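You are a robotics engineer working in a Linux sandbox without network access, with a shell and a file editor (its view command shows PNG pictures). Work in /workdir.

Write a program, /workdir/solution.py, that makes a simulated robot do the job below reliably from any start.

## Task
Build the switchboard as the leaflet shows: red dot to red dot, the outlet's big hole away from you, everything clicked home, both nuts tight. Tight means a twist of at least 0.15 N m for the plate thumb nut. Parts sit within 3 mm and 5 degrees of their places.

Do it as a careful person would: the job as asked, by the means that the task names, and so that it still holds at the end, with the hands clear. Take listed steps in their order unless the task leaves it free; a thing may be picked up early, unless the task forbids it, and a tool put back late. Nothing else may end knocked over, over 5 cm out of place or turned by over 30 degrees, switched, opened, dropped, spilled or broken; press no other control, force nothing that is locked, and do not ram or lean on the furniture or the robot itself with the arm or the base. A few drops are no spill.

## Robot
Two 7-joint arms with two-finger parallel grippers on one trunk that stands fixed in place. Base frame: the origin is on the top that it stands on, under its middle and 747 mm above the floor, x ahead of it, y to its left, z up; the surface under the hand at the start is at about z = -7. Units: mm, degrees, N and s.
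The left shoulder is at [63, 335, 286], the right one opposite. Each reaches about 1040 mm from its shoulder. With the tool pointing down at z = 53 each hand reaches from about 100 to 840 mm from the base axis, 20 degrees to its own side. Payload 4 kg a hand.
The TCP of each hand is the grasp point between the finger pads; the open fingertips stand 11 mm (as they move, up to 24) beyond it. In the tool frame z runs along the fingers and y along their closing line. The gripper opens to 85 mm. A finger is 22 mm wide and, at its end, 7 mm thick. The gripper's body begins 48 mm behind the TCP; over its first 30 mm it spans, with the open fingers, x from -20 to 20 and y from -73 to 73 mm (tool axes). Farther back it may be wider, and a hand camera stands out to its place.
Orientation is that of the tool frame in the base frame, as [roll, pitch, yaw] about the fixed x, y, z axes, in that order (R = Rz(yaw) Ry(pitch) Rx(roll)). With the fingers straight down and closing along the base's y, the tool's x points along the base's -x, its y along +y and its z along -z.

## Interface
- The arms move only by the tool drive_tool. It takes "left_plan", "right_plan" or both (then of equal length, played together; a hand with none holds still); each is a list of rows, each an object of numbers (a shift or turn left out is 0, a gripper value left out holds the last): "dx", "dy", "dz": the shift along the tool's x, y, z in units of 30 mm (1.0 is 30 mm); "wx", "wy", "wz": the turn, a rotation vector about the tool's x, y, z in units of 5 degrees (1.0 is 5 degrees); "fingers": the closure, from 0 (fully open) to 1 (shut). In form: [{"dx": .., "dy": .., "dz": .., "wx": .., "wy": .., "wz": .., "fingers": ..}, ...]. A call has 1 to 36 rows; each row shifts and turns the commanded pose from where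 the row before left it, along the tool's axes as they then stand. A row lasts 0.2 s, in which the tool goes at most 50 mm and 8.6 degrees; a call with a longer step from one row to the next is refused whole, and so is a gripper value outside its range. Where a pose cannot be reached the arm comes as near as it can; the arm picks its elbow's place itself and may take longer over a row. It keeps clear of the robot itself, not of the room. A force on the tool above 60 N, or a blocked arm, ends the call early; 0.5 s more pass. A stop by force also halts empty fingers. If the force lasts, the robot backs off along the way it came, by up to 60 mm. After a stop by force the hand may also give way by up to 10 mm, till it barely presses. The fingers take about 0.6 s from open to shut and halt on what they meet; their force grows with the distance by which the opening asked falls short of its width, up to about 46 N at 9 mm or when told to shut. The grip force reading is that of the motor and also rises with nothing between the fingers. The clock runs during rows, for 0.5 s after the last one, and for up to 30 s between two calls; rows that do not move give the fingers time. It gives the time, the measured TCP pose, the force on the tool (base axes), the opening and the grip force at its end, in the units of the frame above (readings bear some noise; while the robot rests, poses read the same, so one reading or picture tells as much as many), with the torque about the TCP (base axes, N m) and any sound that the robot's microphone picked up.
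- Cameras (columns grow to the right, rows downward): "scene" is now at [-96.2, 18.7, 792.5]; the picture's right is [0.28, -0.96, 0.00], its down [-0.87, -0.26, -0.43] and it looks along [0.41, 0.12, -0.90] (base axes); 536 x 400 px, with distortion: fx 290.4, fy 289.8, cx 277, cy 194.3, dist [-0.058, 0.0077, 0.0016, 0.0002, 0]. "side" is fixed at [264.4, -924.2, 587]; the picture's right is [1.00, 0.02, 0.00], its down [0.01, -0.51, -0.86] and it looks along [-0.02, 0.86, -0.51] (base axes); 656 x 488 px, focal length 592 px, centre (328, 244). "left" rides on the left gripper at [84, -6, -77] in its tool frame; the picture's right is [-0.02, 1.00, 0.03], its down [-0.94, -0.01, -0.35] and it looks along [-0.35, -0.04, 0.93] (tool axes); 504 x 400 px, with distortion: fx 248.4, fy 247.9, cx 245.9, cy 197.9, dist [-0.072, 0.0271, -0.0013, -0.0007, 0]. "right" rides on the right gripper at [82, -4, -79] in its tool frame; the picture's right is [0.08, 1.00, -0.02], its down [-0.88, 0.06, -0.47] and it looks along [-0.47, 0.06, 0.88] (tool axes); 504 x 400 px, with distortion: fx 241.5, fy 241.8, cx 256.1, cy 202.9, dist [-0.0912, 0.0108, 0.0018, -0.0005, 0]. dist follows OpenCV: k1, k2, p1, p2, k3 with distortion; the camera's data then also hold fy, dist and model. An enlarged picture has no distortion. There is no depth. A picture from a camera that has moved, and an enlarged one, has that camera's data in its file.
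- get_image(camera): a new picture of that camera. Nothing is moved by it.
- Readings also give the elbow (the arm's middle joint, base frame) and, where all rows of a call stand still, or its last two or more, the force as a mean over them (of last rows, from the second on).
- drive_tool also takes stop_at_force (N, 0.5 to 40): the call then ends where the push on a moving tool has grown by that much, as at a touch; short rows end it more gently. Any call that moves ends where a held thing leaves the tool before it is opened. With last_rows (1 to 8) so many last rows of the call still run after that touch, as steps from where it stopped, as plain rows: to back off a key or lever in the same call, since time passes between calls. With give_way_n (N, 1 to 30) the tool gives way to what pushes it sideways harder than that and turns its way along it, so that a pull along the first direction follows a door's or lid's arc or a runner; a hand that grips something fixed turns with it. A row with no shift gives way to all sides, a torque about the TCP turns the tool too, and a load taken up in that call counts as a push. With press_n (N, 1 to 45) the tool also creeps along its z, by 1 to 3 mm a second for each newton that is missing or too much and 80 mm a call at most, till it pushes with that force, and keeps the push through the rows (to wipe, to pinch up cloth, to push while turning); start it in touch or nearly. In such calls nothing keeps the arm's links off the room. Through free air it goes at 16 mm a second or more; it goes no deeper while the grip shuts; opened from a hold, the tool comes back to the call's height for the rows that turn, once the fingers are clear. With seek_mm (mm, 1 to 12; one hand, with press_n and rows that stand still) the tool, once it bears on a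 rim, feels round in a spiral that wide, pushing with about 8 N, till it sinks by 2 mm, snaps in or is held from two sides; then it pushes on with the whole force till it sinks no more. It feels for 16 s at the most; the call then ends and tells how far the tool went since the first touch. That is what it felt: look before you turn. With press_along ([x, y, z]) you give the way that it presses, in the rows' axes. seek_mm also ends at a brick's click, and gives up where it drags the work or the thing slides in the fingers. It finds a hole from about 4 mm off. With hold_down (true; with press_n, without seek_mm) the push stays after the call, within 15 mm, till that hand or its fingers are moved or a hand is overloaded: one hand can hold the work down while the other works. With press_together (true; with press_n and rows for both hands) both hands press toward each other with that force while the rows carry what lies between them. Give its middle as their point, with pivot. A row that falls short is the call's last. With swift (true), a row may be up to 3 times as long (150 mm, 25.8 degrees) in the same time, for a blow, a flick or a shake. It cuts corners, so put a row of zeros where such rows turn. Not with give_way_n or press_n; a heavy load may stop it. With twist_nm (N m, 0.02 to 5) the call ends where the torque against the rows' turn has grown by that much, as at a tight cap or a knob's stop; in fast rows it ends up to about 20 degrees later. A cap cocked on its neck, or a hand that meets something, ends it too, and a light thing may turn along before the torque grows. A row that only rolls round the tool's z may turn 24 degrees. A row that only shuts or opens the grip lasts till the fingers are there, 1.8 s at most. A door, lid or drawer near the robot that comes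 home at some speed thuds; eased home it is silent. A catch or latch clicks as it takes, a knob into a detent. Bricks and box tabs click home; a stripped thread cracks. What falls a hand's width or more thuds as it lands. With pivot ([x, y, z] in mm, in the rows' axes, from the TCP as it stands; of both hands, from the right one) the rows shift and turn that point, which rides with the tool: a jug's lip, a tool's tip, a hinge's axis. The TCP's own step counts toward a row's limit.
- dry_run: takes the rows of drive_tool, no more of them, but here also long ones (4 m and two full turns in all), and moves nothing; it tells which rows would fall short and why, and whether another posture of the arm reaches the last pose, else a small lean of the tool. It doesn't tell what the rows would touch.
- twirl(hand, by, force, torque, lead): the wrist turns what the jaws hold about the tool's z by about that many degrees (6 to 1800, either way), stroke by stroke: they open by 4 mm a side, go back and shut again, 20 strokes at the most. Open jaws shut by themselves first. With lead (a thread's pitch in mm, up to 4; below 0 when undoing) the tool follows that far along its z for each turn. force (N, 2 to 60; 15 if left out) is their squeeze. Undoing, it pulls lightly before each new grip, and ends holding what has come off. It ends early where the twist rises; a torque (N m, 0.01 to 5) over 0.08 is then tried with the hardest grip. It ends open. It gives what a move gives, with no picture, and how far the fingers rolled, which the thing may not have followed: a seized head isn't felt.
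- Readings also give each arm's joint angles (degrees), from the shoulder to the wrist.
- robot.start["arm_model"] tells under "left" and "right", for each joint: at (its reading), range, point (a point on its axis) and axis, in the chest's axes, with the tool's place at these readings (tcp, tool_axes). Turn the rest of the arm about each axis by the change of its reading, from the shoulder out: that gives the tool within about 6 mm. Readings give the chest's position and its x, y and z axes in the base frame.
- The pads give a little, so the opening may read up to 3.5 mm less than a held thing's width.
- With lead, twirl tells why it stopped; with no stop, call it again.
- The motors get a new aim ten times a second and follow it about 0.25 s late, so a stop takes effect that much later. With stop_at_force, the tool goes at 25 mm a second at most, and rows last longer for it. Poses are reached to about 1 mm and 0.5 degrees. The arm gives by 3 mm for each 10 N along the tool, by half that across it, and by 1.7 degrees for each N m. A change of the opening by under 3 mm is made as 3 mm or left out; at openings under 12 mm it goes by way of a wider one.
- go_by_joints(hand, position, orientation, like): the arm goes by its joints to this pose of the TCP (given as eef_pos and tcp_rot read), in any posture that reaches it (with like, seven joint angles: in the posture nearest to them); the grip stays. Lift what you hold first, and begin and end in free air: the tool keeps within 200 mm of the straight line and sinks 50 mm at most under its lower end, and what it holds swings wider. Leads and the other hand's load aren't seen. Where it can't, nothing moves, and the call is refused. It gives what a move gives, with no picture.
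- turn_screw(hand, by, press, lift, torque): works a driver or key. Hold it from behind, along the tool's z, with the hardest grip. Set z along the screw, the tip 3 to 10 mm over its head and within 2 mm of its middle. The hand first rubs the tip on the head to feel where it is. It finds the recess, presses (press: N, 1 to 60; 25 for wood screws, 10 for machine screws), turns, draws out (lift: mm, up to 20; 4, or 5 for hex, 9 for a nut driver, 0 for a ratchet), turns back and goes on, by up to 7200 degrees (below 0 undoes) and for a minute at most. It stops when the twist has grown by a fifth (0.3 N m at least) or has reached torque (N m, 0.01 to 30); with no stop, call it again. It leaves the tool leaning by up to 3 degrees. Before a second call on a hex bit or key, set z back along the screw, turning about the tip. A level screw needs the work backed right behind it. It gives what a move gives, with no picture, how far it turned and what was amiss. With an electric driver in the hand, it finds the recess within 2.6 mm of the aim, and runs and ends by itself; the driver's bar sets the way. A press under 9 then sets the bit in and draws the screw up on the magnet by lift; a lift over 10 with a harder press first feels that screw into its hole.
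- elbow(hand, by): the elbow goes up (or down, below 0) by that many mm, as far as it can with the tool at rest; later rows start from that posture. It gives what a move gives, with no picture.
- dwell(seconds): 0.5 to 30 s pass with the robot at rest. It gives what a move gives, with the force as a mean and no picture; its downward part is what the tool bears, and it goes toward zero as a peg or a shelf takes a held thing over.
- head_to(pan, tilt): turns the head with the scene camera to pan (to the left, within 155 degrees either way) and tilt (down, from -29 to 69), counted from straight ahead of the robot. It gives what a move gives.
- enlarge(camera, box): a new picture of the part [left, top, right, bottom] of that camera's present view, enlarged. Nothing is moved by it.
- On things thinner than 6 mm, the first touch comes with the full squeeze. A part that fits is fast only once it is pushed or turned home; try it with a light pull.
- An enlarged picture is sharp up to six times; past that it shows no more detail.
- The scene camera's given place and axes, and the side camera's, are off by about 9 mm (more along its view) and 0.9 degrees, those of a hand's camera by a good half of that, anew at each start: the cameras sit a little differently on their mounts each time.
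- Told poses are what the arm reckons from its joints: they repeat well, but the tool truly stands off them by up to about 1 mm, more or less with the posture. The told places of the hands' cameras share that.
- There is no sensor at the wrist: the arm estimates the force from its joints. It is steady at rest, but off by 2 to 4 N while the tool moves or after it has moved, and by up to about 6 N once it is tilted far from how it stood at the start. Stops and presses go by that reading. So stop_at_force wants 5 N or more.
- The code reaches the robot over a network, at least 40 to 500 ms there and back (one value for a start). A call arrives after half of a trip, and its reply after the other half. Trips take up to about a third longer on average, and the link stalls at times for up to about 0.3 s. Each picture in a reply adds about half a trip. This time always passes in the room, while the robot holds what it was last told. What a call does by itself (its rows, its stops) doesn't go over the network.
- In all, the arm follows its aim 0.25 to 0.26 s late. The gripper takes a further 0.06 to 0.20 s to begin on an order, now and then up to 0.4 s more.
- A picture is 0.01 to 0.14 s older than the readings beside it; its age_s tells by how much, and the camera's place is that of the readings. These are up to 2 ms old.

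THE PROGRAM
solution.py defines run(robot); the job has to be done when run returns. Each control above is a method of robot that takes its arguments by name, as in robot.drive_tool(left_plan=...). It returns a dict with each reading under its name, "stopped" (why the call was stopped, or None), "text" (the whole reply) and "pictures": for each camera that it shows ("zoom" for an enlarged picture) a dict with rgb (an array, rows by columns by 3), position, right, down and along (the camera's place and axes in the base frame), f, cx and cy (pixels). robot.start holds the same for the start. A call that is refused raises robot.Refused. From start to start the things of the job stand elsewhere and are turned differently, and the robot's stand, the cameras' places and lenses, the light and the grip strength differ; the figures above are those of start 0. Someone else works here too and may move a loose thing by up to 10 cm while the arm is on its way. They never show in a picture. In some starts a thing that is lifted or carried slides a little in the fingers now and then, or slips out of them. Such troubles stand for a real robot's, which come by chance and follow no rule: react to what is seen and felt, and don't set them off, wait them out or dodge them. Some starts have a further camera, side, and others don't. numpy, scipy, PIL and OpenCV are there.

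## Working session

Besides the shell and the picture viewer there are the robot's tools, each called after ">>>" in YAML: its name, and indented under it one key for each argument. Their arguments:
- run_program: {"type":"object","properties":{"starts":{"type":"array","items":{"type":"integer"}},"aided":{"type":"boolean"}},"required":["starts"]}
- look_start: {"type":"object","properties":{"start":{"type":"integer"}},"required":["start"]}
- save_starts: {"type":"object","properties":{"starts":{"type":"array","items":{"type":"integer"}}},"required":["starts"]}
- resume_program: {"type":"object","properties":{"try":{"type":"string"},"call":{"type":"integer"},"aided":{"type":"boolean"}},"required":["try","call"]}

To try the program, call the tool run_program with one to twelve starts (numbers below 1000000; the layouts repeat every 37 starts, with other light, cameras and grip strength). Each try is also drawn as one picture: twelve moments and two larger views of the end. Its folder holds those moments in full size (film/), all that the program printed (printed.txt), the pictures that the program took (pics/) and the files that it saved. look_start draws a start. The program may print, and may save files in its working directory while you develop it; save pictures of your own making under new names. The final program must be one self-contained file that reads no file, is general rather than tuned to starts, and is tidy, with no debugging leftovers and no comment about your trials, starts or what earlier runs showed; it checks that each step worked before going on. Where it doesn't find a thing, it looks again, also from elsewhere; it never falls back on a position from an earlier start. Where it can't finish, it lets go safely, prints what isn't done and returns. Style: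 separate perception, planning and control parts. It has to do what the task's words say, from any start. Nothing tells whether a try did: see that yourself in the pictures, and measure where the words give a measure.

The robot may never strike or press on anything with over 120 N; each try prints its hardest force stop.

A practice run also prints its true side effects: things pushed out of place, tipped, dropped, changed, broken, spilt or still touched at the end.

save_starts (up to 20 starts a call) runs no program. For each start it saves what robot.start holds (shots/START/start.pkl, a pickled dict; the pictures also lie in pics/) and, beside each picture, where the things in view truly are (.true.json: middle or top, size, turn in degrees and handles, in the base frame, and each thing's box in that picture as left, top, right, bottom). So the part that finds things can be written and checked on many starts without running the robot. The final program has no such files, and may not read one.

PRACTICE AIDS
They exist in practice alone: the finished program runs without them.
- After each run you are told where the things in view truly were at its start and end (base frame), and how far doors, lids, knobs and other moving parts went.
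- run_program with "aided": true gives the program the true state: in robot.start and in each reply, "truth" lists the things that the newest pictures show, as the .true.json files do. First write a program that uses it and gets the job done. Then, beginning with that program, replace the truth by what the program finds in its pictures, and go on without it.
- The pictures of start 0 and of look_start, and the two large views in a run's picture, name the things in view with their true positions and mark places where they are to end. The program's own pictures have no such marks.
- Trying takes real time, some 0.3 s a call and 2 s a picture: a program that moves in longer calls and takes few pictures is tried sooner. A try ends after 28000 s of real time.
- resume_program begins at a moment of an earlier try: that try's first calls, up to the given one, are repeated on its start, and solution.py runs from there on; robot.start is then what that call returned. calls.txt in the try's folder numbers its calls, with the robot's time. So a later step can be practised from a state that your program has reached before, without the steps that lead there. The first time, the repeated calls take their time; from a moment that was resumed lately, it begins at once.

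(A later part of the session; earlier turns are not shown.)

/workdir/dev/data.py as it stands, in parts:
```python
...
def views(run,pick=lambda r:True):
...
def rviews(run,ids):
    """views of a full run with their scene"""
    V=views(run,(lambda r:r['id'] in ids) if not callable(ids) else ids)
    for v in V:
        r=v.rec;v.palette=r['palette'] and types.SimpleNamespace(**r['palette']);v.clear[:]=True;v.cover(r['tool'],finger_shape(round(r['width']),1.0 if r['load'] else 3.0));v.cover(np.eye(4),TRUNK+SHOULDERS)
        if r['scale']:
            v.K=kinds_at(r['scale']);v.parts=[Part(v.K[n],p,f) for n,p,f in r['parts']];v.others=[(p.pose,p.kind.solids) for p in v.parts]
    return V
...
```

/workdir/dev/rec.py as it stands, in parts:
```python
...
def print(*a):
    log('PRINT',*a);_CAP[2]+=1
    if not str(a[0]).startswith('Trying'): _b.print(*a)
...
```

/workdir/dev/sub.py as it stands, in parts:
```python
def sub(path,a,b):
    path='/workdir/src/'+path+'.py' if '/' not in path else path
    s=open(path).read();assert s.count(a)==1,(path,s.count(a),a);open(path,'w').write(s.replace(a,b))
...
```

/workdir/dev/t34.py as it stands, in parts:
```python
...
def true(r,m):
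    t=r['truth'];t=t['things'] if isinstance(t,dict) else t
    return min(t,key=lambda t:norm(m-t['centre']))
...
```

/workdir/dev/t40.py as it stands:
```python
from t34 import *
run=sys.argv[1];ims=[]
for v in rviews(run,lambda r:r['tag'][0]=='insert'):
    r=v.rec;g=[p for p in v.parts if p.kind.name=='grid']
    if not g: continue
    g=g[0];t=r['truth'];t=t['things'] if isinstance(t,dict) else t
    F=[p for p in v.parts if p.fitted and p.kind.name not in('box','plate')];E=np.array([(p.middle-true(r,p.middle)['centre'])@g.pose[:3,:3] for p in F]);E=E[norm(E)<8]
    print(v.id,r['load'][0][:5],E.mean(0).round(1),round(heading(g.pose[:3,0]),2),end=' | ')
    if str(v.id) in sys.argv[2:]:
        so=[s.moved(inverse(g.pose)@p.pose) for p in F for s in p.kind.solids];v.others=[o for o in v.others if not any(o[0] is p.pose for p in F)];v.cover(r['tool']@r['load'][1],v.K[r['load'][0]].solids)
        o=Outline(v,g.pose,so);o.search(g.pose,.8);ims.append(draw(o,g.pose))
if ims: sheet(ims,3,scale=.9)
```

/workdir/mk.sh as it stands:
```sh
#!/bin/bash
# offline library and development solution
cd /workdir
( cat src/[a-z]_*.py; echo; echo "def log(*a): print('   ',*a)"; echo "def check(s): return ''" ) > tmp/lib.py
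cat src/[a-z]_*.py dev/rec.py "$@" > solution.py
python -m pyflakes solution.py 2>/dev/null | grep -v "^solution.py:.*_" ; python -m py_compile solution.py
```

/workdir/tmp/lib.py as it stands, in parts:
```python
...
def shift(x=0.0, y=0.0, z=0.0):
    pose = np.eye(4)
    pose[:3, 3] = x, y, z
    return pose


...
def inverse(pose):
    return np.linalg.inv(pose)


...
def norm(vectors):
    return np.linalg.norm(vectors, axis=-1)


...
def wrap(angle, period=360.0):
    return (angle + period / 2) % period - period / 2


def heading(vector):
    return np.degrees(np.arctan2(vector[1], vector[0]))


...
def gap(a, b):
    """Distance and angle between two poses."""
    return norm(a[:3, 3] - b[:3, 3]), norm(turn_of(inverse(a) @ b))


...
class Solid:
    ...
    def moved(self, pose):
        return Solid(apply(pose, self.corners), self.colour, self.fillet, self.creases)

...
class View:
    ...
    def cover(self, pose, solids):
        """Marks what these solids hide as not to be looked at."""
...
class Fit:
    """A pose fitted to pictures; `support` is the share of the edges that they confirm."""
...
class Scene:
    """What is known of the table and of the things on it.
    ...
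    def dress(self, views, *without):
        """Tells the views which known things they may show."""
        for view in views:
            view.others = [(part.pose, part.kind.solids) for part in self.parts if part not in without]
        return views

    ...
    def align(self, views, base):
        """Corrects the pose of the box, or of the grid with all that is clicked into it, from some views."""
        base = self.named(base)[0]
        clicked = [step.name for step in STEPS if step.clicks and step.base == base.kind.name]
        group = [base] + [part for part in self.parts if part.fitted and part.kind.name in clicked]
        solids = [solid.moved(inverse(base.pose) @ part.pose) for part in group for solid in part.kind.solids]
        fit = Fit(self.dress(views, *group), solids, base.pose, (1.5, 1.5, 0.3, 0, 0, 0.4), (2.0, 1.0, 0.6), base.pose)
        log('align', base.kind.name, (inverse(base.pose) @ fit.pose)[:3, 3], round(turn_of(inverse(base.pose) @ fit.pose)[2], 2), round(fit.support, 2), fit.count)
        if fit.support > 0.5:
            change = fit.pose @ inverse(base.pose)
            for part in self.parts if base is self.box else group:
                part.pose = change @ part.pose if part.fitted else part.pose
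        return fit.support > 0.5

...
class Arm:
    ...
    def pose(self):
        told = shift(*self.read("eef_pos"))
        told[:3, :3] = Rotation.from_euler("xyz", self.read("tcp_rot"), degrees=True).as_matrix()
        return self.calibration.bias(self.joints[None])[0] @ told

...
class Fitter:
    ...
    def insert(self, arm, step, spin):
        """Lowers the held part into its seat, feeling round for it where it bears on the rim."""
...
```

```bash
cd /workdir && export OMP_NUM_THREADS=1 && for s in 3 0 1; do echo == $s; grep -a " align " runs/023_start$s/out.txt | cut -c1-90 | awk '{$1="";$2="";print}' | tr '\n' ';' | cut -c1-1500; echo; python dev/t40.py 023_start$s 2>/dev/null; echo; done; sed -n 120,235p src/b_solid.py
```

```text
== 3
  align box [-0.1 0.4 0. ] -0.01 0.92 123;  align box [ 0.1 -0.3 -0.1] -0.06 0.96 817;  align grid [0.9 0. 0.1] 0.18 0.76 181;  align grid [-0.7 0.4 0.1] -0.1 0.89 383;  align grid [0.6 0.2 0.1] -0.07 0.93 417;  align grid [-0.1 -0.1 0.2] 0.03 0.92 345;  align grid [ 0.5 0.5 -0. ] -0.02 0.59 277;  align grid [ 1. -1.2 0. ] -0.16 0.71 306;  align grid [0.9 0.8 0.1] 0.24 0.71 188;  align grid [-0. -1.5 -0. ] -0.04 0.8 168;  align grid [-0. -0.2 -0. ] -0.03 0.78 125;  align grid [-0.3 0.1 -0. ] -0.03 0.65 137;  align grid [ 0.4 0. -0. ] 0.01 0.8 249;  align grid [-0.3 0.4 0. ] 0.06 0.8 202;  align grid [-0.5 0.7 0.1] -0.01 0.41 421;  align grid [ 0. 0.2 -0. ] 0.01 0.65 13;  align grid [-0.5 0.1 0. ] -0.02 0.9 171;  align box [ 0.1 -0.2 -0. ] -0.03 0.91 128;  align box [-0.4 0.2 -0. ] 0.01 0.77 538;  align box [-0.3 -0.3 0. ] 0.14 0.94 222;  align box [ 0.3 -0. 0.1] -0.05 0.97 382;

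368 fuse [-0.4  0.3 -0.3] -96.76 | 409 indic [ 1.6 -0.7 -0.3] -96.59 | 433 outle [-0.2 -0.3 -0.3] -96.69 | 474 switc [-0.1 -0.1 -0.2] -96.76 | 549 switc [ 1.4 -0.6 -0.1] -96.73 | 596 switc [ 1.9  0.9 -0.4] -96.74 | 638 switc [ 2.6 -0.6 -0.4] -96.9 | 681 switc [ 2.9  1.4 -0.3] -96.67 | 727 bell  [ 3.5 -0.  -0.4] -96.7 | 758 regul [ 3.  -0.2 -0.4] -96.73 | 783 plate [ 3.6 -0.  -0.4] -96.76 | 793 plate [ 4.1 -0.3 -0.4] -96.74 | 829 cap [ 2.8 -0.6 -0.4] -96.69 | 880 carri [ 3.9  0.1 -0.4] -96.68 | 923 nut [ 3.7 -0.2 -0.4] -96.7 | 950 nut [ 3.2 -0.2 -0.4] -96.72 | 
== 0
  align box [-0.2 -0.4 0. ] -0.1 0.87 106;  align box [ 0.2 0.3 -0.2] 0.1 0.93 878;  align grid [0.9 0. 0.1] -0.16 0.91 265;  align grid [-1.2 0.8 0.1] -0.03 0.83 234;  align grid [ 0.1 -0. 0.1] 0.05 0.85 233;  align grid [-0.2 0.3 0.2] 0.08 0.88 404;  align grid [0.1 0. 0. ] 0.02 0.96 303;  align grid [-0.6 -0.7 0.1] -0.02 0.94 260;  align grid [-0. -0.5 0. ] -0.15 0.93 194;  align grid [0.2 0.7 0. ] 0.06 0.88 281;  align grid [-0.4 0.3 -0. ] -0.05 0.96 159;  align grid [ 0.4 -0.1 -0. ] 0.08 0.68 102;  align grid [0.4 0.6 0. ] -0.07 0.87 234;  align grid [ 0.3 -0.6 0. ] -0.26 0.71 633;  align grid [-0.1 -0.7 0. ] 0.04 0.94 78;  align grid [-0. -0.7 -0. ] 0.18 0.9 104;  align box [ 0.3 -0.2 0. ] -0.0 0.95 349;  align box [-0.4 0.5 0. ] 0.01 0.96 352;  align box [-0. -0.6 0. ] 0.04 0.89 245;  align box [ 0.2 0. -0. ] -0.03 0.96 261;

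345 fuse [-1.  -0.3 -1. ] -83.58 | 411 indic [ 1.1 -1.  -0.6] -83.75 | 433 outle [-0.2 -0.1 -0.4] -83.77 | 494 switc [ 0.5 -0.3 -0.4] -83.72 | 586 switc [-0.2 -0.1 -0.3] -83.64 | 630 switc [ 0.6  0.7 -0.2] -83.62 | 690 switc [-0.  -0.1 -0.2] -83.64 | 821 switc [-0.1 -0.8 -0.2] -83.79 | 862 bell  [-0.1 -0.2 -0.1] -83.74 | 890 regul [-0.  -0.2 -0.2] -83.78 | 916 plate [-0.5 -0.3 -0.2] -83.7 | 959 cap [ 0.2  1.1 -0.1] -84.03 | 1063 carri [-0.4  0.2 -0.1] -83.98 | 1086 nut [ 0.6 -1.1 -0.1] -83.81 | 1117 nut [ 0.4 -0.8 -0.1] -83.8 | 
== 1
  align box [-0.3 -0.3 -0. ] -0.04 0.98 191;  align box [0.4 0. 0.1] -0.01 0.96 1324;  align grid [ 0.1 -0.3 0.1] -0.1 0.8 232;  align grid [-0.9 1.1 0.1] -0.07 0.88 245;  align grid [ 1.1 -0.2 0.2] 0.07 0.94 410;  align grid [ 0.1 -0. 0. ] 0.0 0.9 419;  align grid [-0.1 0.3 0. ] 0.03 0.93 304;  align grid [-0.2 0.3 0.1] -0.02 0.93 272;  align grid [0.1 0.1 0. ] -0.07 0.96 213;  align grid [-0.4 -0.2 0. ] -0.0 0.89 183;  align grid [0. 0.1 0. ] 0.05 0.88 174;  align grid [-0.5 -0.5 0. ] -0.06 0.92 156;  align grid [-0.2 0.3 0.1] 0.1 0.95 218;  align grid [-0.1 0. 0.1] 0.0 0.84 643;  align grid [-0.2 0.2 0. ] 0.01 0.7 14;  align grid [-0.2 0.2 0. ] -0.01 0.95 184;  align box [ 0.4 0.1 -0. ] -0.04 0.87 264;  align box [-0.5 -0.5 0.1] -0.06 1.0 385;  align box [-0.4 0.3 0. ] 0.11 0.94 265;  align box [ 0.4 0.2 -0.1] -0.1 0.84 525;

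347 fuse [ 0.4  0.6 -0.3] -83.76 | 386 indic [ 0.9 -0.9 -0.1] -83.85 | 411 outle [-1.1  0.2  0. ] -83.92 | 463 switc [-0.2 -0.   0.1] -83.85 | 520 switc [ 0.4 -0.2  0.1] -83.85 | 560 switc [0.5 0.1 0.1] -83.82 | 598 switc [-0.   0.2  0.2] -83.83 | 637 switc [0.4 0.5 0.2] -83.9 | 675 bell  [0.2 0.2 0.2] -83.91 | 695 regul [0.5 0.4 0.2] -83.86 | 715 plate [ 0.3 -0.3  0.2] -83.93 | 747 cap [-0.1  0.1  0.4] -83.83 | 785 carri [-0.2  0.2  0.3] -83.82 | 806 nut [-1.   0.5  0.4] -83.83 | 850 nut [-1.5 -0.   0.4] -83.93 | 
STEPS = [Step("grid", "box", 0, 0, False),
         *(Step(name, "grid", place * PITCH, SHEET, True) for name, place in ROW),
         Step("plate", "grid", 0, SHEET, False),
         Step("cap", "grid", 5 * PITCH, SHEET + HEAD, True),
         Step("carrier", "grid", -5.5 * PITCH, SHEET + HEAD + 12.1, True),
         Step("nut", "box", -STUD_X, 2 * SHEET, False),
         Step("nut", "box", STUD_X, 2 * SHEET, False)]


class Kind:
    """A sort of part. Its z points up when it is fitted, and its origin lies on its seat.

    grip: the block by which it is held. lowest: how far down the fingertips may be as it is fitted.
    entry: how far it sinks into its place. turns: the turns about z that leave it the same; None if round.
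    """

    def __init__(self, name, scale, solids, grip, lowest, entry, turns):
        self.name, self.scale, self.lowest, self.entry, self.turns = name, scale, lowest, entry * scale, turns
        self.solids = [solid.scaled(scale) for solid in solids]
        self.corners = np.vstack([solid.corners for solid in self.solids])
        self.middle = (self.corners.min(axis=0) + self.corners.max(axis=0)) / 2
        self.size = np.ptp(self.corners, axis=0)
        self.grip_middle = grip.corners.mean(axis=0) * scale
        self.grip_size = np.ptp(grip.corners, axis=0) * scale
        self.long = self.size[0] > 200
        self.entered = 5.0 if self.long else self.entry - 2.0
        self.in_row = any(name == module for module, _ in ROW)

    def skin(self):
        return skin(self.solids, 9.0)

    def specks(self):
        """Points strewn evenly over the outside: places, normals times area, and colours."""
        faces = [(solid.corners[corners], plane[:3], solid.colour) for solid in self.solids
                 for hull in [ConvexHull(solid.corners)] for corners, plane in zip(hull.simplices, hull.equations)]
        triangles, normals, colours = map(np.array, zip(*faces))
        sides = triangles[:, 1:] - triangles[:, :1]
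        areas = np.cumsum(norm(np.cross(sides[:, 0], sides[:, 1])) / 2)
        count = 3000 if self.long else 800
        draws = np.outer(np.arange(1, count + 1), [0.8191725, 0.6710436, 0.5497005]) % 1
        face = np.searchsorted(areas, draws[:, 0] * areas[-1])
        shares = np.where(draws[:, 1:].sum(axis=1, keepdims=True) > 1, 1 - draws[:, 1:], draws[:, 1:])
        points = triangles[face, 0] + np.einsum("ni,nij->nj", shares, sides[face])
        outside = np.all([np.any((points + 0.04 * normals[face]) @ solid.planes[:, :3].T + solid.planes[:, 3] > 0, 1)
                          for solid in self.solids], axis=0)
        return points[outside], normals[face][outside] * areas[-1] / count, colours[face][outside]


class Part:
    """One thing of the kit and where it is."""

    def __init__(self, kind, pose, fitted=False):
        self.kind, self.pose, self.fitted = kind, pose, fitted

    @property
    def middle(self):
        return apply(self.pose, self.kind.middle)

    @property
    def corners(self):
        return apply(self.pose, self.kind.corners)


def make_kinds(scale):
    """The kit's parts at a given scale."""
    kinds = {}

    def add(name, *shape):
        kinds[name] = Kind(name, scale, *shape)

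    def module(name, units, face, turns):
        head = block(units * PITCH - 0.6, 40.3, (0, HEAD), "white", 0.8)
        body = block(units * PITCH - 4.5, 34.1, (-16.1, 0), "dark", 0.8)
        add(name, [body, head, *face], head, 3, 16.1, turns)

    def rocker(colour):
        return Solid([(x, y, HEAD + z) for x in (-8.8, 8.8) for y, z in ((-11.2, 0), (16.4, 0), (15.9, 4.4))], colour)

    holder = frame_shape((18.7, 34.9), (12.8, 29), (HEAD, 19.15), "dark")
    module("fuse", 1, [*holder, block(12.8, 29, (HEAD, HEAD + 0.2), "pocket")], (0, 180))
    module("indicator", 1, [block(16, 24, (HEAD - 1, 17.1), "red", 0.8)], (0, 180))
    module("outlet", 2, [spot(7, 0, 9.1, HEAD, "dark"), *(spot(5.2, x, -7, HEAD, "dark") for x in (-9.6, 9.6))], (0,))
    module("switch", 1, [rocker("white")], (0,))
    module("bell push", 1, [rocker("blue")], (0,))
    module("regulator", 2, [turned([(6, HEAD), (6, 22.6), (4, 24.6)], "steel")], (0, 180))

    holes = [spot(7.4, x, 0, SHEET, "hole") for x in (-STUD_X, STUD_X)]
    bars = [block((k * PITCH - 1.7, k * PITCH + 1.7), 35, (0, SHEET), "grey", sharp=True)
            for k in (-5, -4, -2, -1, 0, 1, 2, 3, 4)]
    grid = frame_shape((369, 56.4), (281.2, 35), (0, SHEET), "grey") + bars
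    add("grid", [*grid, *holes, spot(8.8, -DOT_X["grid"], 0, SHEET, "red")],
        block(369, 56.4, (0, SHEET), ""), 1.5, 23.5, (0,))
    plate = frame_shape((369, 60.5), (285, 41.9), (0, SHEET), "wood")
    add("plate", plate + holes, block(369, 60.5, (0, SHEET), ""), 1.5, 19.5, (0, 180))

    head = block(14.8, 30.8, (0, 9.7), "green", 1.2)
    carrier = [block(12, 28.2, (-12.1, 0), "green", 0.6), head]
    add("carrier", carrier, head, -1, 5.1, (0, 180))
    cap = [turned([(26.8, 0), (26.8, 11.8)], "dark"), turned([(24.7, 11.8), (24.7, 15.4), (23.2, 16.3)], "dark"),
           spot(8, 0, 0, 0, "hole")]
    add("cap", cap, block(26.7, 26.7, (0, 12), ""), 2.5, 10.5, None)
    nut = [turned([(20.6, 4.3), (22.8, 5.4), (22.8, 14.9), (20.2, 16)], "mirror"), spot(20.3, 0, 0, 16.1, "steel"),
           turned([(17.8, 0.1), (17.8, 4.3)], "mirror"), spot(17.9, 0, 0, 0.1, "steel"),
           spot(6.9, 0, 0, 0, "hole"), spot(6.55, 0, 0, 16.2, "hole")]
    add("nut", nut, block(22.2, 22.2, (4, 16), ""), 6.5, 11, None)

    floor = -BOX_HEIGHT
    board = block(413.2, 124.9, (floor - BOARD_HEIGHT, floor), "wood", sharp=True)
    box = [board, block(294.6, 47, (floor, floor + 2), "cream"), spot(8.8, -DOT_X["box"], 0, floor, "red"),
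           block(12 * PITCH, (-58.5, -34.5), (floor, floor + 0.1), "print"),
           *frame_shape((369, 60.5), (294.6, 47), (floor, 0), "cream"),
           *(turned([(5.8, 0), (5.8, 22), (4, 23.5)], "brass", x) for x in (-STUD_X, STUD_X))]
    add("box", box, board, 0, 0, (0,))
    return kinds
```

```bash
cd /workdir && export OMP_NUM_THREADS=1 && python dev/t40.py 023_start3 474 549 596 >/dev/null 2>&1; cat src/p_arm.py
```

```text
# =============================================================================
# Control
# =============================================================================

class Link:
    """The robot, its latest readings, and a count of the snaps that it has heard."""

    def __init__(self, robot):
        self.robot, self.reading, self.snaps = robot, dict(robot.start), 0

    def call(self, control, **arguments):
        try:
            reply = getattr(self.robot, control)(**arguments)
        except self.robot.Refused as refusal:
            raise Trouble(f"{control} was refused: {refusal}") from None
        self.reading.update(reply)
        self.snaps += any(sound in str(reply.get("heard")) for sound in ("snap", "click"))
        return reply


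def rows_between(poses):
    """The rows of drive_tool that lead through these poses."""
    rows = []
    for before, after in zip(poses, poses[1:]):
        step = inverse(before) @ after
        values = np.append(step[:3, 3] / 30, turn_of(step) / 5)
        rows.append(dict(zip(("dx", "dy", "dz", "wx", "wy", "wz"), values.tolist())))
    return rows


class Arm:
    """One arm with its gripper and camera. `aim` is the pose that it was last told, `load` its grasp."""

    MOST_ROWS = 36

    def __init__(self, link, name):
        self.link, self.name = link, name
        self.side = 1 if name == "left" else -1
        self.model = ArmModel(link.reading["arm_model"][name], shift(*link.reading["chest position"]))
        self.calibration = Calibration(self.model)
        self.lens = View(link.call("get_image", camera=name)["pictures"][name])
        self.lens.pose = inverse(self.pose) @ self.lens.told
        self.palette = None
        self.aim = self.pose
        self.load = None

    def read(self, what):
        return np.array(self.link.reading[f"{self.name}_{what}"], float)

    @property
    def pose(self):
        told = shift(*self.read("eef_pos"))
        told[:3, :3] = Rotation.from_euler("xyz", self.read("tcp_rot"), degrees=True).as_matrix()
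        return self.calibration.bias(self.joints[None])[0] @ told

    @property
    def joints(self):
        return self.read("joint angles")

    @property
    def width(self):
        return float(self.read("width"))

    @property
    def held(self):
        """The part in the hand, where it is now."""
        return Part(self.load.kind, self.pose @ self.load.within)

    def photograph(self, point=None, span=None):
        """An undistorted view: all that the camera sees, or span mm about a point."""
        size = self.lens.size
        middle = half = size / 2
        if point is not None:
            local = apply(self.lens.pose @ inverse(self.pose @ self.lens.pose @ self.calibration.mount), point)
            half = half * np.clip(span * self.lens.focal[0] / self.lens.depth(local) / size[1], 1 / 6, 1)
            middle = np.clip(self.lens.project(local), half, size - half)
        box = np.rint([*(middle - half), *(middle + half)]).astype(int).tolist()
        picture = self.link.call("enlarge", camera=self.name, box=box)["pictures"]["zoom"]
        view = View(picture, self.joints, self.palette)
        self.calibration.correct([view])
        view.cover(self.pose, finger_shape(round(self.width), 1.0 if self.load else 3.0))
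        if self.palette:
            view.cover(np.eye(4), TRUNK + SHOULDERS)
        return view

    def drive(self, rows, **options):
        """Plays rows, and tells why they were stopped, if they were."""
        stopped = self.link.call("drive_tool", **{f"{self.name}_plan": rows}, **options)["stopped"]
        if stopped:
            self.aim = self.pose
        if self.load and not self.load.agrees_with(self.width):
            self.aim = self.pose
            raise Trouble(f"the {self.load.kind.name} slipped in the {self.name} hand")
        return stopped

    def can_follow(self, poses):
        stride = len(poses) // (self.MOST_ROWS - 8) + 1
        rows = rows_between([self.aim, *poses[:-7:stride], *poses[-7:]])
        try:
            reply = self.link.call("dry_run", **{f"{self.name}_plan": rows})
        except Trouble:
            return False
        return f"{self.name} hand would fall short" not in reply

    def move(self, *poses, step=45.0):
        """Goes through the poses in free air, at most step mm in a row."""
        path = subdivide([self.aim, *poses], step, 8.3)
        rows = rows_between(path + path[-1:])
        for first in range(0, len(rows), self.MOST_ROWS):
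            stopped = self.drive(rows[first:first + self.MOST_ROWS])
            if stopped:
                raise Trouble(f"the {self.name} arm stopped: {stopped}")
        self.arrive(path[-1])

    def arrive(self, goal):
        distance, angle = gap(self.pose, goal)
        self.aim = goal if distance < 4 and angle < 1.2 else self.pose
        if distance > 12 or angle > 4:
            raise Trouble(f"the {self.name} hand ended {distance:.0f} mm and {angle:.0f} degrees short")

    def trim(self, goal, angle=0.5):
        """Goes to a pose nearby, and makes up for what it misses it by."""
        for _ in range(4):
            self.aim = blend(self.aim, self.pose, 0.6)
            self.move(goal, step=10)
            if np.all(np.less(gap(self.pose, goal), (0.9, angle))):
                break

    def travel(self, goal, room, then=()):
        """Goes to a pose, clear of the room, if it can go on from there through the poses `then`."""
        self.step_aside(room)
        for way in routes(self, room, goal):
            if self.can_follow([*way, *then]):
                self.move(*way)
                self.unwind(room)
                return True
        return False

    def step_aside(self, room):
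        """Rises and moves away from anything tall that the hand has come too near to."""
        raised = shift(z=60) @ self.aim
        if room.spare(raised, self.width, self.load) < 0:
            poses = np.array([shift(*reach * turn(z=bearing)[:3, 0]) @ raised
                              for reach in (15, 30, 60) for bearing in range(0, 360, 30)])
            for pose in poses[(room.spare(poses, self.width, self.load) > 12)][:5]:
                if self.can_follow([raised, pose]):
                    self.move(raised, pose, step=20)
                    break

    def unwind(self, room):
        """Takes out the twist that the upper arm gathers on its ways, if there is room to."""
        (posture,), (strain,) = self.model.postures(self.aim[None])
        if strain < np.inf and not self.load and abs(posture[2] - self.joints[2]) > 30:
            sway = joint_path(self.model, [self.joints, posture], self.aim, self.aim)
            if room.spare(sway, self.width).min() > 15 and norm(sway[:, :3, 3] - self.aim[:3, 3]).max() < 60:
                with contextlib.suppress(Trouble):
                    self.take_posture(self.aim)

    def feel(self, goal, step=1.5, force=6.0):
        """Goes toward a pose till it meets something, and tells whether it did."""
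        start = self.aim
        path = subdivide([start, goal], max(step, gap(start, goal)[0] / (self.MOST_ROWS - 2)), 2.0)
        if not self.drive(rows_between(path + path[-1:]), stop_at_force=force):
            self.arrive(goal)
            return False
        way = goal[:3, 3] - start[:3, 3]
        self.aim = blend(start, goal, way @ (self.pose[:3, 3] - start[:3, 3]) / (way @ way))
        return True

    def press(self, force, **options):
        """Presses straight down for a moment, and eases off again."""
        down = (-UP @ self.aim[:3, :3]).tolist()
        self.drive([{"dx": 0.0}] * 7, press_n=force, press_along=down, **options)
        self.drive([{"dx": 0.0}] * 3, press_n=4, press_along=down)
        self.aim = self.pose

    def rise(self, height, step=15.0):
        self.move(shift(z=height) @ self.aim, step=step)

    def set_fingers(self, width):
        self.drive([{"fingers": float(np.clip(1 - width / 85, 0, 1))}, {"dx": 0.0}])

    def twirl(self, **arguments):
        """Screws on what lies between the fingers, and tells why that ended early, if it did."""
        stopped = self.link.call("twirl", hand=self.name, **arguments)["stopped"]
        self.aim = self.pose
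        return stopped

    def swing(self, start, end):
        """Goes round the column from one bearing to another, high over the table."""
        bearings = np.linspace(start, end, int(abs(end - start) / 6.5) + 2)
        self.move(*(sweep_pose(self, bearing) for bearing in bearings[1:]))

    def take_posture(self, pose):
        """Goes by the joints to the easiest posture at a pose."""
        angles = Rotation.from_matrix(pose[:3, :3]).as_euler("xyz", degrees=True)
        self.link.call("go_by_joints", hand=self.name, position=pose[:3, 3].tolist(),
                       orientation=angles.tolist(), like=self.model.postures(pose[None])[0][0].tolist())
        self.arrive(pose)
```

View /workdir/tmp/m.png

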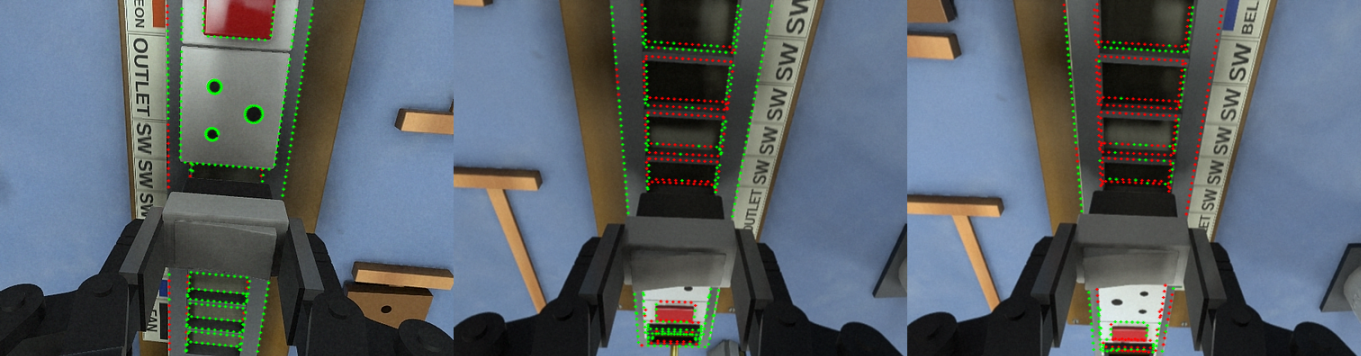

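```bash
cd /workdir && export OMP_NUM_THREADS=1 && cat > dev/t41.py <<'E'
from t34 import *
for run in sys.argv[1:]:
  print('==',run)
  for v in rviews(run,lambda r:r['tag'][0]=='insert'):
    r=v.rec;g=[p for p in v.parts if p.kind.name=='grid' and p.fitted]
    if not g or r['load'][0]=='nut': continue
    g=g[0];T=true(r,g.middle);box=v.parts[0]
    P=g.pose.copy();P[:3,3]+=np.array(T['centre'])-g.middle
    F=[p for p in v.parts if p.fitted and p.kind.name not in('box','plate')]
    so=[s.moved(inverse(g.pose)@p.pose) for p in F for s in p.kind.solids];v.others=[o for o in v.others if not any(o[0] is p.pose for p in F)];v.cover(r['tool']@r['load'][1],v.K[r['load'][0]].solids)
    out=[];t0=time.time()
    for dx in (-2,-1,0,1,2):
        f=Fit([v],so,P@shift(dx),(1.5,1.5,.3,0,0,.4),(2.,1.,.6),P)
        e=(inverse(P)@f.pose)[:3,3];out.append(f'{e[0]:4.1f},{e[1]:4.1f} {f.support:.2f}')
    print(v.id,r['arm'][0],f"{r['load'][0][:5]:5}",T['name'][:8],(inverse(P)@box.pose)[:2,3].round(1),round(wrap(heading(r['tool'][:3,0])-heading(P[:3,0]))),f.count,' | '.join(out),round(time.time()-t0,1))
E
python dev/t41.py 023_start3 023_start0 2>&1 | tail -30 & python dev/t41.py 023_start4 023_start6 > tmp/o2.txt 2>&1; wait; cat tmp/o2.txt
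```

```text
== 023_start3
368 r fuse  module g [-0.4  0.3] 180 187 -2.6, 0.4 0.58 |  0.5, 0.3 0.80 |  0.6, 0.3 0.79 |  0.7, 0.3 0.78 |  0.8, 0.3 0.78 0.2
409 l indic module g [ 0.7 -0.6] -180 387 -2.1,-0.1 0.56 |  0.7,-0.1 0.90 |  0.8,-0.1 0.90 |  0.8,-0.1 0.90 |  0.8,-0.1 0.90 0.2
433 l outle module g [-0.3 -0.7] -180 421 -2.0,-0.1 0.68 | -1.2,-0.1 0.70 |  0.5,-0.1 0.93 |  0.5,-0.1 0.93 |  0.5,-0.1 0.93 0.2
474 r switc module g [-1.3 -0.8] -180 239 -0.6,-0.3 0.92 | -0.6,-0.3 0.92 | -0.6,-0.3 0.92 | -0.6,-0.3 0.92 |  2.7,-0.3 0.64 0.3
549 l switc module g [ 0.7 -0.6] 0 302 -0.5, 0.4 0.83 | -0.4, 0.4 0.83 | -0.4, 0.4 0.83 | -0.4, 0.4 0.82 |  3.1, 0.4 0.64 0.3
596 l switc module g [0.6 0.4] 0 306 -0.8, 0.2 0.83 | -0.7, 0.2 0.84 | -0.7, 0.2 0.84 |  1.6, 0.2 0.60 |  2.8, 0.2 0.71 0.3
638 l switc module g [ 0.7 -0.6] -180 236 -2.8, 0.1 0.72 |  0.5, 0.1 0.87 |  0.6, 0.1 0.88 |  0.7, 0.1 0.89 |  1.0, 0.1 0.90 0.3
681 l switc module g [-0.5  1.3] 180 200 -2.0, 0.3 0.79 | -0.3, 0.3 0.93 | -0.2, 0.3 0.93 | -0.1, 0.3 0.93 | -0.0, 0.3 0.93 0.3
727 r bell  module g [0.5 1.4] 180 154 -1.8, 0.3 0.78 | -0.0, 0.3 0.94 |  0.1, 0.3 0.93 |  0.2, 0.3 0.93 |  0.4, 0.3 0.93 0.3
758 l regul module g [-0.5  1.3] 0 136 -0.9, 0.3 0.88 | -0.9, 0.3 0.88 | -0.9, 0.3 0.88 |  2.2, 0.3 0.65 |  2.3, 0.3 0.65 0.3
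783 l plate module g [0.5 1.4] 0 261 -1.7, 0.5 0.86 | -0.5, 0.5 0.89 | -0.1, 0.5 0.87 |  0.1, 0.5 0.86 |  1.9, 0.5 0.84 0.4
793 l plate module g [0.6 0.4] 0 221 -2.1,-0.1 0.88 | -0.5,-0.1 0.89 | -0.2,-0.1 0.87 | -0.0,-0.1 0.87 |  1.8,-0.1 0.84 0.4
829 l cap   module g [-0.4  0.3] 30 14 -1.3,-0.0 0.97 | -1.1,-0.0 0.97 | -0.8,-0.0 0.97 |  0.9,-0.0 0.74 |  2.0,-0.0 0.70 0.3
880 l carri module g [0.6 0.4] 180 172 -3.0, 0.2 0.77 | -0.0, 0.2 0.86 |  0.0, 0.2 0.86 |  0.1, 0.2 0.86 |  2.9, 0.2 0.90 0.4
== 023_start0
345 r fuse  module g [-1.  -0.3] 180 152 -0.6,-0.3 0.91 | -0.6,-0.3 0.92 | -0.5,-0.3 0.92 | -0.4,-0.3 0.92 |  1.3,-0.3 0.54 0.2
411 l indic module g [-0.1 -1.4] 0 183 -1.9,-0.4 0.60 | -0.2,-0.4 0.83 | -0.2,-0.4 0.83 | -0.1,-0.4 0.83 |  3.2,-0.4 0.66 0.2
433 l outle module g [-0.1 -1.4] 0 138 -3.3,-0.6 0.60 |  0.0,-0.6 0.86 |  0.0,-0.6 0.86 |  0.0,-0.6 0.86 |  1.8,-0.6 0.50 0.2
494 l switc module g [ 0.9 -1.5] 0 409 -2.6,-0.4 0.63 | -1.9,-0.4 0.61 |  0.8,-0.4 0.90 |  0.8,-0.4 0.90 |  0.8,-0.4 0.89 0.3
586 l switc module g [-0.1 -1.4] -180 303 -0.8,-0.3 0.95 | -0.8,-0.3 0.95 | -0.8,-0.3 0.95 | -0.7,-0.3 0.95 | -0.3,-0.3 0.96 0.3
630 l switc module g [ 1.  -0.5] 180 259 -0.3,-0.1 0.93 | -0.2,-0.1 0.93 | -0.2,-0.1 0.94 | -0.1,-0.1 0.94 |  0.0,-0.1 0.94 0.3
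690 r switc module g [ 1.  -0.5] 180 201 -1.0,-0.4 0.90 | -0.2,-0.5 0.96 | -0.1,-0.5 0.95 |  0.1,-0.5 0.96 |  0.2,-0.5 0.96 0.3
821 l switc module g [ 1.  -0.5] 0 276 -2.7, 0.2 0.77 |  0.5, 0.2 0.87 |  0.6, 0.2 0.86 |  0.6, 0.2 0.86 |  0.6, 0.2 0.87 0.3
862 r bell  module g [ 0.  -0.4] 180 131 -1.3, 0.6 0.95 | -1.2, 0.6 0.95 | -1.1, 0.6 0.95 |  0.9, 0.6 0.81 |  1.9, 0.6 0.81 0.3
890 l regul module g [ 1.  -0.5] 0 109 -1.0, 0.3 0.61 |  0.5, 0.3 0.75 |  0.5, 0.3 0.74 |  0.5, 0.3 0.75 |  1.7, 0.3 0.66 0.3
916 r plate module g [ 0.  -0.4] 0 214 -1.9, 0.9 0.86 | -0.2, 0.9 0.88 | -0.1, 0.9 0.88 |  0.0, 0.9 0.87 |  1.8, 1.0 0.80 0.4
959 l cap   module g [0.1 0.6] 150 58 -2.4, 0.6 0.70 | -0.1, 0.5 0.94 | -0.1, 0.5 0.93 |  0.0, 0.5 0.93 |  1.9, 0.6 0.72 0.4
1063 r carri module g [-0.9  0.7] 180 86 -2.6,-0.1 0.82 | -1.0,-0.1 0.90 | -0.9,-0.1 0.90 |  1.5,-0.1 0.88 |  1.7,-0.1 0.83 0.4
== 023_start4
359 r fuse  module g [-0.8 -0.4] 180 257 -1.2,-0.1 0.60 |  0.2,-0.1 0.91 |  0.2,-0.1 0.93 |  0.2,-0.1 0.93 |  0.3,-0.1 0.92 0.2
399 r indic module g [ 0.2 -0.5] -180 407 -2.5, 0.2 0.63 |  0.6, 0.2 0.94 |  0.6, 0.2 0.94 |  0.7, 0.2 0.94 |  0.7, 0.2 0.94 0.2
428 l outle module g [ 0.2 -0.5] 180 363 -2.1, 0.4 0.76 | -0.7, 0.4 0.91 | -0.7, 0.4 0.89 |  2.0, 0.4 0.79 |  2.0, 0.4 0.79 0.2
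486 l switc module g [ 1.2 -0.6] 0 422 -2.7, 0.6 0.65 |  0.6, 0.6 0.94 |  0.7, 0.6 0.93 |  0.7, 0.6 0.93 |  0.7, 0.6 0.93 0.3
532 r switc module g [ 0.1 -1.5] -180 324  0.2,-0.8 0.96 |  0.2,-0.8 0.96 |  0.3,-0.8 0.96 |  0.4,-0.8 0.96 |  0.4,-0.8 0.96 0.3
570 r switc module g [ 0.2 -0.5] -180 278 -1.5, 0.3 0.70 | -0.0, 0.3 0.97 |  0.0, 0.3 0.97 |  0.1, 0.3 0.97 |  0.1, 0.3 0.97 0.3
623 r switc module g [ 0.2 -0.5] -180 204  0.1, 0.2 0.97 |  0.2, 0.2 0.97 |  0.3, 0.2 0.97 |  0.5, 0.2 0.97 |  0.7, 0.2 0.97 0.3
662 r switc module g [ 0.2 -0.5] 180 168 -2.3, 0.4 0.84 | -0.3, 0.4 0.97 | -0.2, 0.4 0.97 | -0.1, 0.4 0.97 |  2.0, 0.4 0.82 0.3
722 r bell  module g [ 1.2 -0.6] 180 163 -1.6, 0.3 0.78 |  0.4, 0.4 0.98 |  0.5, 0.3 0.98 |  0.6, 0.3 0.98 |  0.7, 0.3 0.98 0.3
745 r regul module g [ 0.2 -0.5] 0 163 -0.6, 0.6 0.88 | -0.5, 0.6 0.88 | -0.5, 0.6 0.88 | -0.4, 0.6 0.88 |  2.5, 0.6 0.65 0.3
767 r plate module g [ 0.2 -0.5] 0 198 -2.2, 0.6 0.92 | -0.3, 0.6 0.93 | -0.1, 0.6 0.93 |  0.2, 0.6 0.94 |  1.8, 0.6 0.90 0.4
800 r cap   module g [ 0.2 -0.5] 30 51 -2.0, 0.1 0.64 | -0.6, 0.2 0.81 | -0.4, 0.2 0.81 |  0.2, 0.2 0.83 |  2.5, 0.2 0.65 0.3
839 r carri module g [ 0.2 -0.5] 180 135 -3.0, 0.5 0.86 | -0.0, 0.5 0.99 |  0.1, 0.5 0.99 |  0.2, 0.5 0.98 |  2.8, 0.5 0.91 0.4
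== 023_start6
341 r fuse  module g [-0.4 -0.3] 180 242 -0.5, 0.5 0.91 |  0.2, 0.5 0.88 |  0.2, 0.5 0.88 |  0.3, 0.5 0.88 |  0.3, 0.5 0.88 0.2
396 r indic module g [ 0.6 -0.3] 180 371 -1.3, 0.9 0.61 |  0.2, 0.9 0.88 |  0.2, 0.9 0.88 |  0.2, 0.9 0.88 |  0.3, 0.9 0.88 0.2
436 l outle module g [ 0.6 -0.3] 180 336 -2.9, 0.6 0.67 | -0.5, 0.6 0.94 | -0.4, 0.6 0.94 | -0.4, 0.6 0.94 |  2.7, 0.6 0.75 0.2
509 l switc module g [ 0.6 -0.3] 0 291 -0.2, 0.3 0.91 | -0.1, 0.3 0.91 | -0.1, 0.3 0.91 | -0.1, 0.3 0.91 |  2.2, 0.3 0.66 0.3
548 l switc module g [ 0.6 -0.3] 0 233 -1.0, 0.7 0.72 | -0.1, 0.7 0.87 | -0.1, 0.7 0.87 | -0.1, 0.7 0.87 |  2.1, 0.7 0.63 0.3
588 l switc module g [ 0.6 -0.3] -180 222 -2.0, 0.6 0.73 | -0.2, 0.6 0.91 | -0.1, 0.6 0.90 |  0.0, 0.7 0.91 |  0.5, 0.7 0.88 0.3
645 r switc module g [ 0.6 -0.3] -180 202 -1.7, 0.8 0.88 | -0.4, 0.8 0.91 |  0.4, 0.8 0.95 |  0.5, 0.8 0.96 |  0.6, 0.8 0.96 0.3
688 l switc module g [ 0.6 -0.3] -180 186 -1.7, 0.7 0.72 |  0.2, 0.7 0.94 |  0.3, 0.7 0.92 |  0.4, 0.7 0.93 |  0.7, 0.7 0.93 0.3
734 r bell  module g [-0.4 -0.3] -180 129 -2.0, 0.7 0.83 | -0.5, 0.7 0.92 | -0.3, 0.7 0.92 | -0.2, 0.7 0.93 |  2.0, 0.7 0.79 0.3
754 r regul module g [ 0.6 -0.3] -180 87 -2.3, 0.9 0.72 |  0.2, 1.0 0.91 |  0.3, 1.0 0.91 |  0.4, 1.0 0.91 |  0.5, 0.9 0.93 0.3
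774 r plate module g [ 0.6 -0.3] -180 239 -1.2, 1.1 0.88 | -0.2, 1.1 0.94 | -0.1, 1.1 0.94 | -0.0, 1.1 0.94 |  0.5, 1.1 0.93 0.4
819 r cap   module g [ 0.6 -0.3] 150 54 -0.5, 0.8 0.92 | -0.4, 0.8 0.92 | -0.4, 0.8 0.92 | -0.3, 0.8 0.92 |  1.9, 0.8 0.60 0.4
867 r carri module g [ 0.6 -0.3] 180 142 -2.5, 1.0 0.86 | -2.1, 1.0 0.82 |  0.6, 1.0 0.98 |  0.6, 1.0 0.99 |  3.2, 1.0 0.90 0.4
```

```bash
cd /workdir && export OMP_NUM_THREADS=1 && python - <<'E'
import sys; sys.path.insert(0,'dev')
from sub import *
sub('src/h_scene.py','''        """Corrects the pose of the box, or of the grid with all that is clicked into it, from some views."""
''','''        """Corrects the pose of the box, or of the grid with all that is clicked into it, from some views.

        Edges across the row lie close together, so the fit is begun from several places along it.
        """
''')
sub('src/h_scene.py','''        fit = Fit(self.dress(views, *group), solids, base.pose, (1.5, 1.5, 0.3, 0, 0, 0.4), (2.0, 1.0, 0.6), base.pose)
''','''        self.dress(views, *group)
        fit = max((Fit(views, solids, start, (1.5, 1.5, 0.3, 0, 0, 0.4), (2.0, 1.0, 0.6), start)
                   for start in [base.pose, *(self.box.pose @ shift(x) for x in (-1.2, 0, 1.2))]),
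                  key=lambda fit: fit.support - 0.02 * gap(fit.pose, self.box.pose)[0] ** 2)
''')
E
./mk.sh; cat > dev/t42.py <<'E'
from t34 import *
import lib
lib.log=lambda *a:None
for run in sys.argv[1:]:
  print('\n==',run);G=None
  for v in rviews(run,lambda r:r['tag'][0]=='insert'):
    r=v.rec;g=[p for p in v.parts if p.kind.name=='grid' and p.fitted]
    if not g or r['load'][0]=='nut': continue
    g=g[0]
    if G is not None:
        ch=G@inverse(g.pose)
        for p in v.parts:
            if p.fitted and p.kind.name not in('box','plate'): p.pose=ch@p.pose
    sc=Scene.__new__(Scene);sc.parts=v.parts;sc.box=v.parts[0];v.cover(r['tool']@r['load'][1],v.K[r['load'][0]].solids)
    ok=sc.align([v],'grid');G=g.pose.copy()
    F=[p for p in v.parts if p.fitted and p.kind.name not in('box','plate')];E=np.array([(p.middle-true(r,p.middle)['centre'])@g.pose[:3,:3] for p in F]);E=E[norm(E)<8]
    print(r['load'][0][:3],int(ok),E.mean(0)[:2].round(1),end=' | ')
E
python dev/t42.py 023_start3 023_start0 023_start1 022_start2 2>&1 | tail -30 & python dev/t42.py 023_start4 023_start6 023_start5 022_start8 > tmp/o2.txt 2>&1; wait; cat tmp/o2.txt
```

```text
== 023_start3
fus 1 [0.5 0.3] | ind 1 [ 0.9 -0.2] | out 1 [0.4 0. ] | swi 1 [-0.2 -0.3] | swi 1 [-0.6 -0.1] | swi 1 [-0.7 -0.1] | swi 1 [0.5 0. ] | swi 1 [ 0.  -0.1] | bel 1 [ 0.2 -0.1] | reg 1 [-0.5 -0.1] | pla 1 [0.2 0. ] | pla 1 [0.2 0.1] | cap 1 [-0.9 -0.3] | car 1 [0.7 0.3] | 
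== 023_start0
fus 1 [-0.1 -0.3] | ind 1 [-0.1 -0.1] | out 1 [-0.1 -0.3] | swi 1 [ 0.2 -0.2] | swi 1 [ 0.2 -0.1] | swi 1 [0.2 0. ] | swi 1 [ 0.1 -0.5] | swi 1 [ 0.  -0.1] | bel 1 [-0.1 -0.1] | reg 1 [ 0.2 -0.6] | pla 1 [-0.4  0.2] | cap 1 [ 0.2 -0.2] | car 1 [-0.2 -0.2] | 
== 023_start1
fus 1 [0.5 0.2] | ind 1 [0.  0.4] | out 1 [ 0.  -0.1] | swi 1 [-0.2 -0. ] | swi 1 [0.4 0. ] | swi 1 [0.4 0.4] | swi 1 [0.4 0.3] | swi 1 [0.1 0.2] | bel 1 [0.4 0.1] | reg 1 [ 0.2 -0.3] | pla 1 [ 0.6 -0.2] | cap 1 [ 0.9 -0.1] | car 1 [-0.4  0.3] | 
== 022_start2
fus 1 [0.2 0.7] | ind 1 [ 0.  -0.2] | out 1 [-0.1  0.3] | swi 1 [0.4 0.2] | swi 1 [-0.3  0.1] | swi 1 [0.1 0.1] | swi 1 [0.6 0.3] | swi 1 [-0.1  0.5] | bel 1 [0.3 0.2] | reg 1 [0.2 0.3] | pla 1 [0.2 0.4] | cap 1 [-0.8  0. ] | car 1 [-0.5 -0.3] | 
== 023_start4
fus 1 [ 0.4 -0. ] | ind 1 [ 0.5 -0.2] | out 1 [-0.2 -0.1] | swi 1 [0.2 0.1] | swi 1 [ 0.1 -0.5] | swi 1 [ 0.2 -0.3] | swi 1 [ 0.6 -0.4] | swi 1 [ 0.9 -0.2] | bel 1 [ 0.5 -0.4] | reg 1 [-0.4  0. ] | pla 1 [ 0.1 -0.1] | cap 1 [-1.1 -0.8] | car 1 [ 0.7 -0. ] | 
== 023_start6
fus 1 [0.6 0.5] | ind 1 [0.7 0.9] | out 1 [-0.3  0.6] | swi 1 [-0.4  0.2] | swi 1 [-0.3  0.5] | swi 1 [0.2 0.3] | swi 1 [0.3 0.5] | swi 1 [0.5 0.2] | bel 1 [0.4 0.2] | reg 1 [0.4 0.1] | pla 1 [0.7 0.5] | cap 1 [ 0.3 -0.2] | car 1 [1.3 0.7] | 
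== 023_start5
fus 1 [1. 1.] | ind 1 [0.5 0.3] | out 1 [-0.1  0.5] | swi 1 [0.3 0.5] | swi 1 [0.4 0.1] | swi 1 [ 0.1 -0.1] | swi 1 [1. 0.] | swi 1 [0.5 0.1] | bel 1 [ 0.3 -0.1] | reg 1 [-0.2  0.1] | pla 1 [-0.6  0.3] | cap 1 [-0.3 -0.1] | car 1 [0.3 0.2] | 
== 022_start8
fus 1 [-0.1 -0.2] | ind 1 [ 0.  -0.3] | out 1 [0.2 0.3] | swi 1 [0.  0.1] | swi 1 [-0.1  0.1] | swi 1 [ 0.2 -0.2] | swi 1 [ 0.2 -0.2] | swi 1 [0.3 0.2] | bel 1 [-0.1  0.3] | reg 1 [-0.2 -0.2] | pla 1 [-0.  -0.1] | cap 1 [1.8 1. ] | car 1 [0.4 0.4] | 
```

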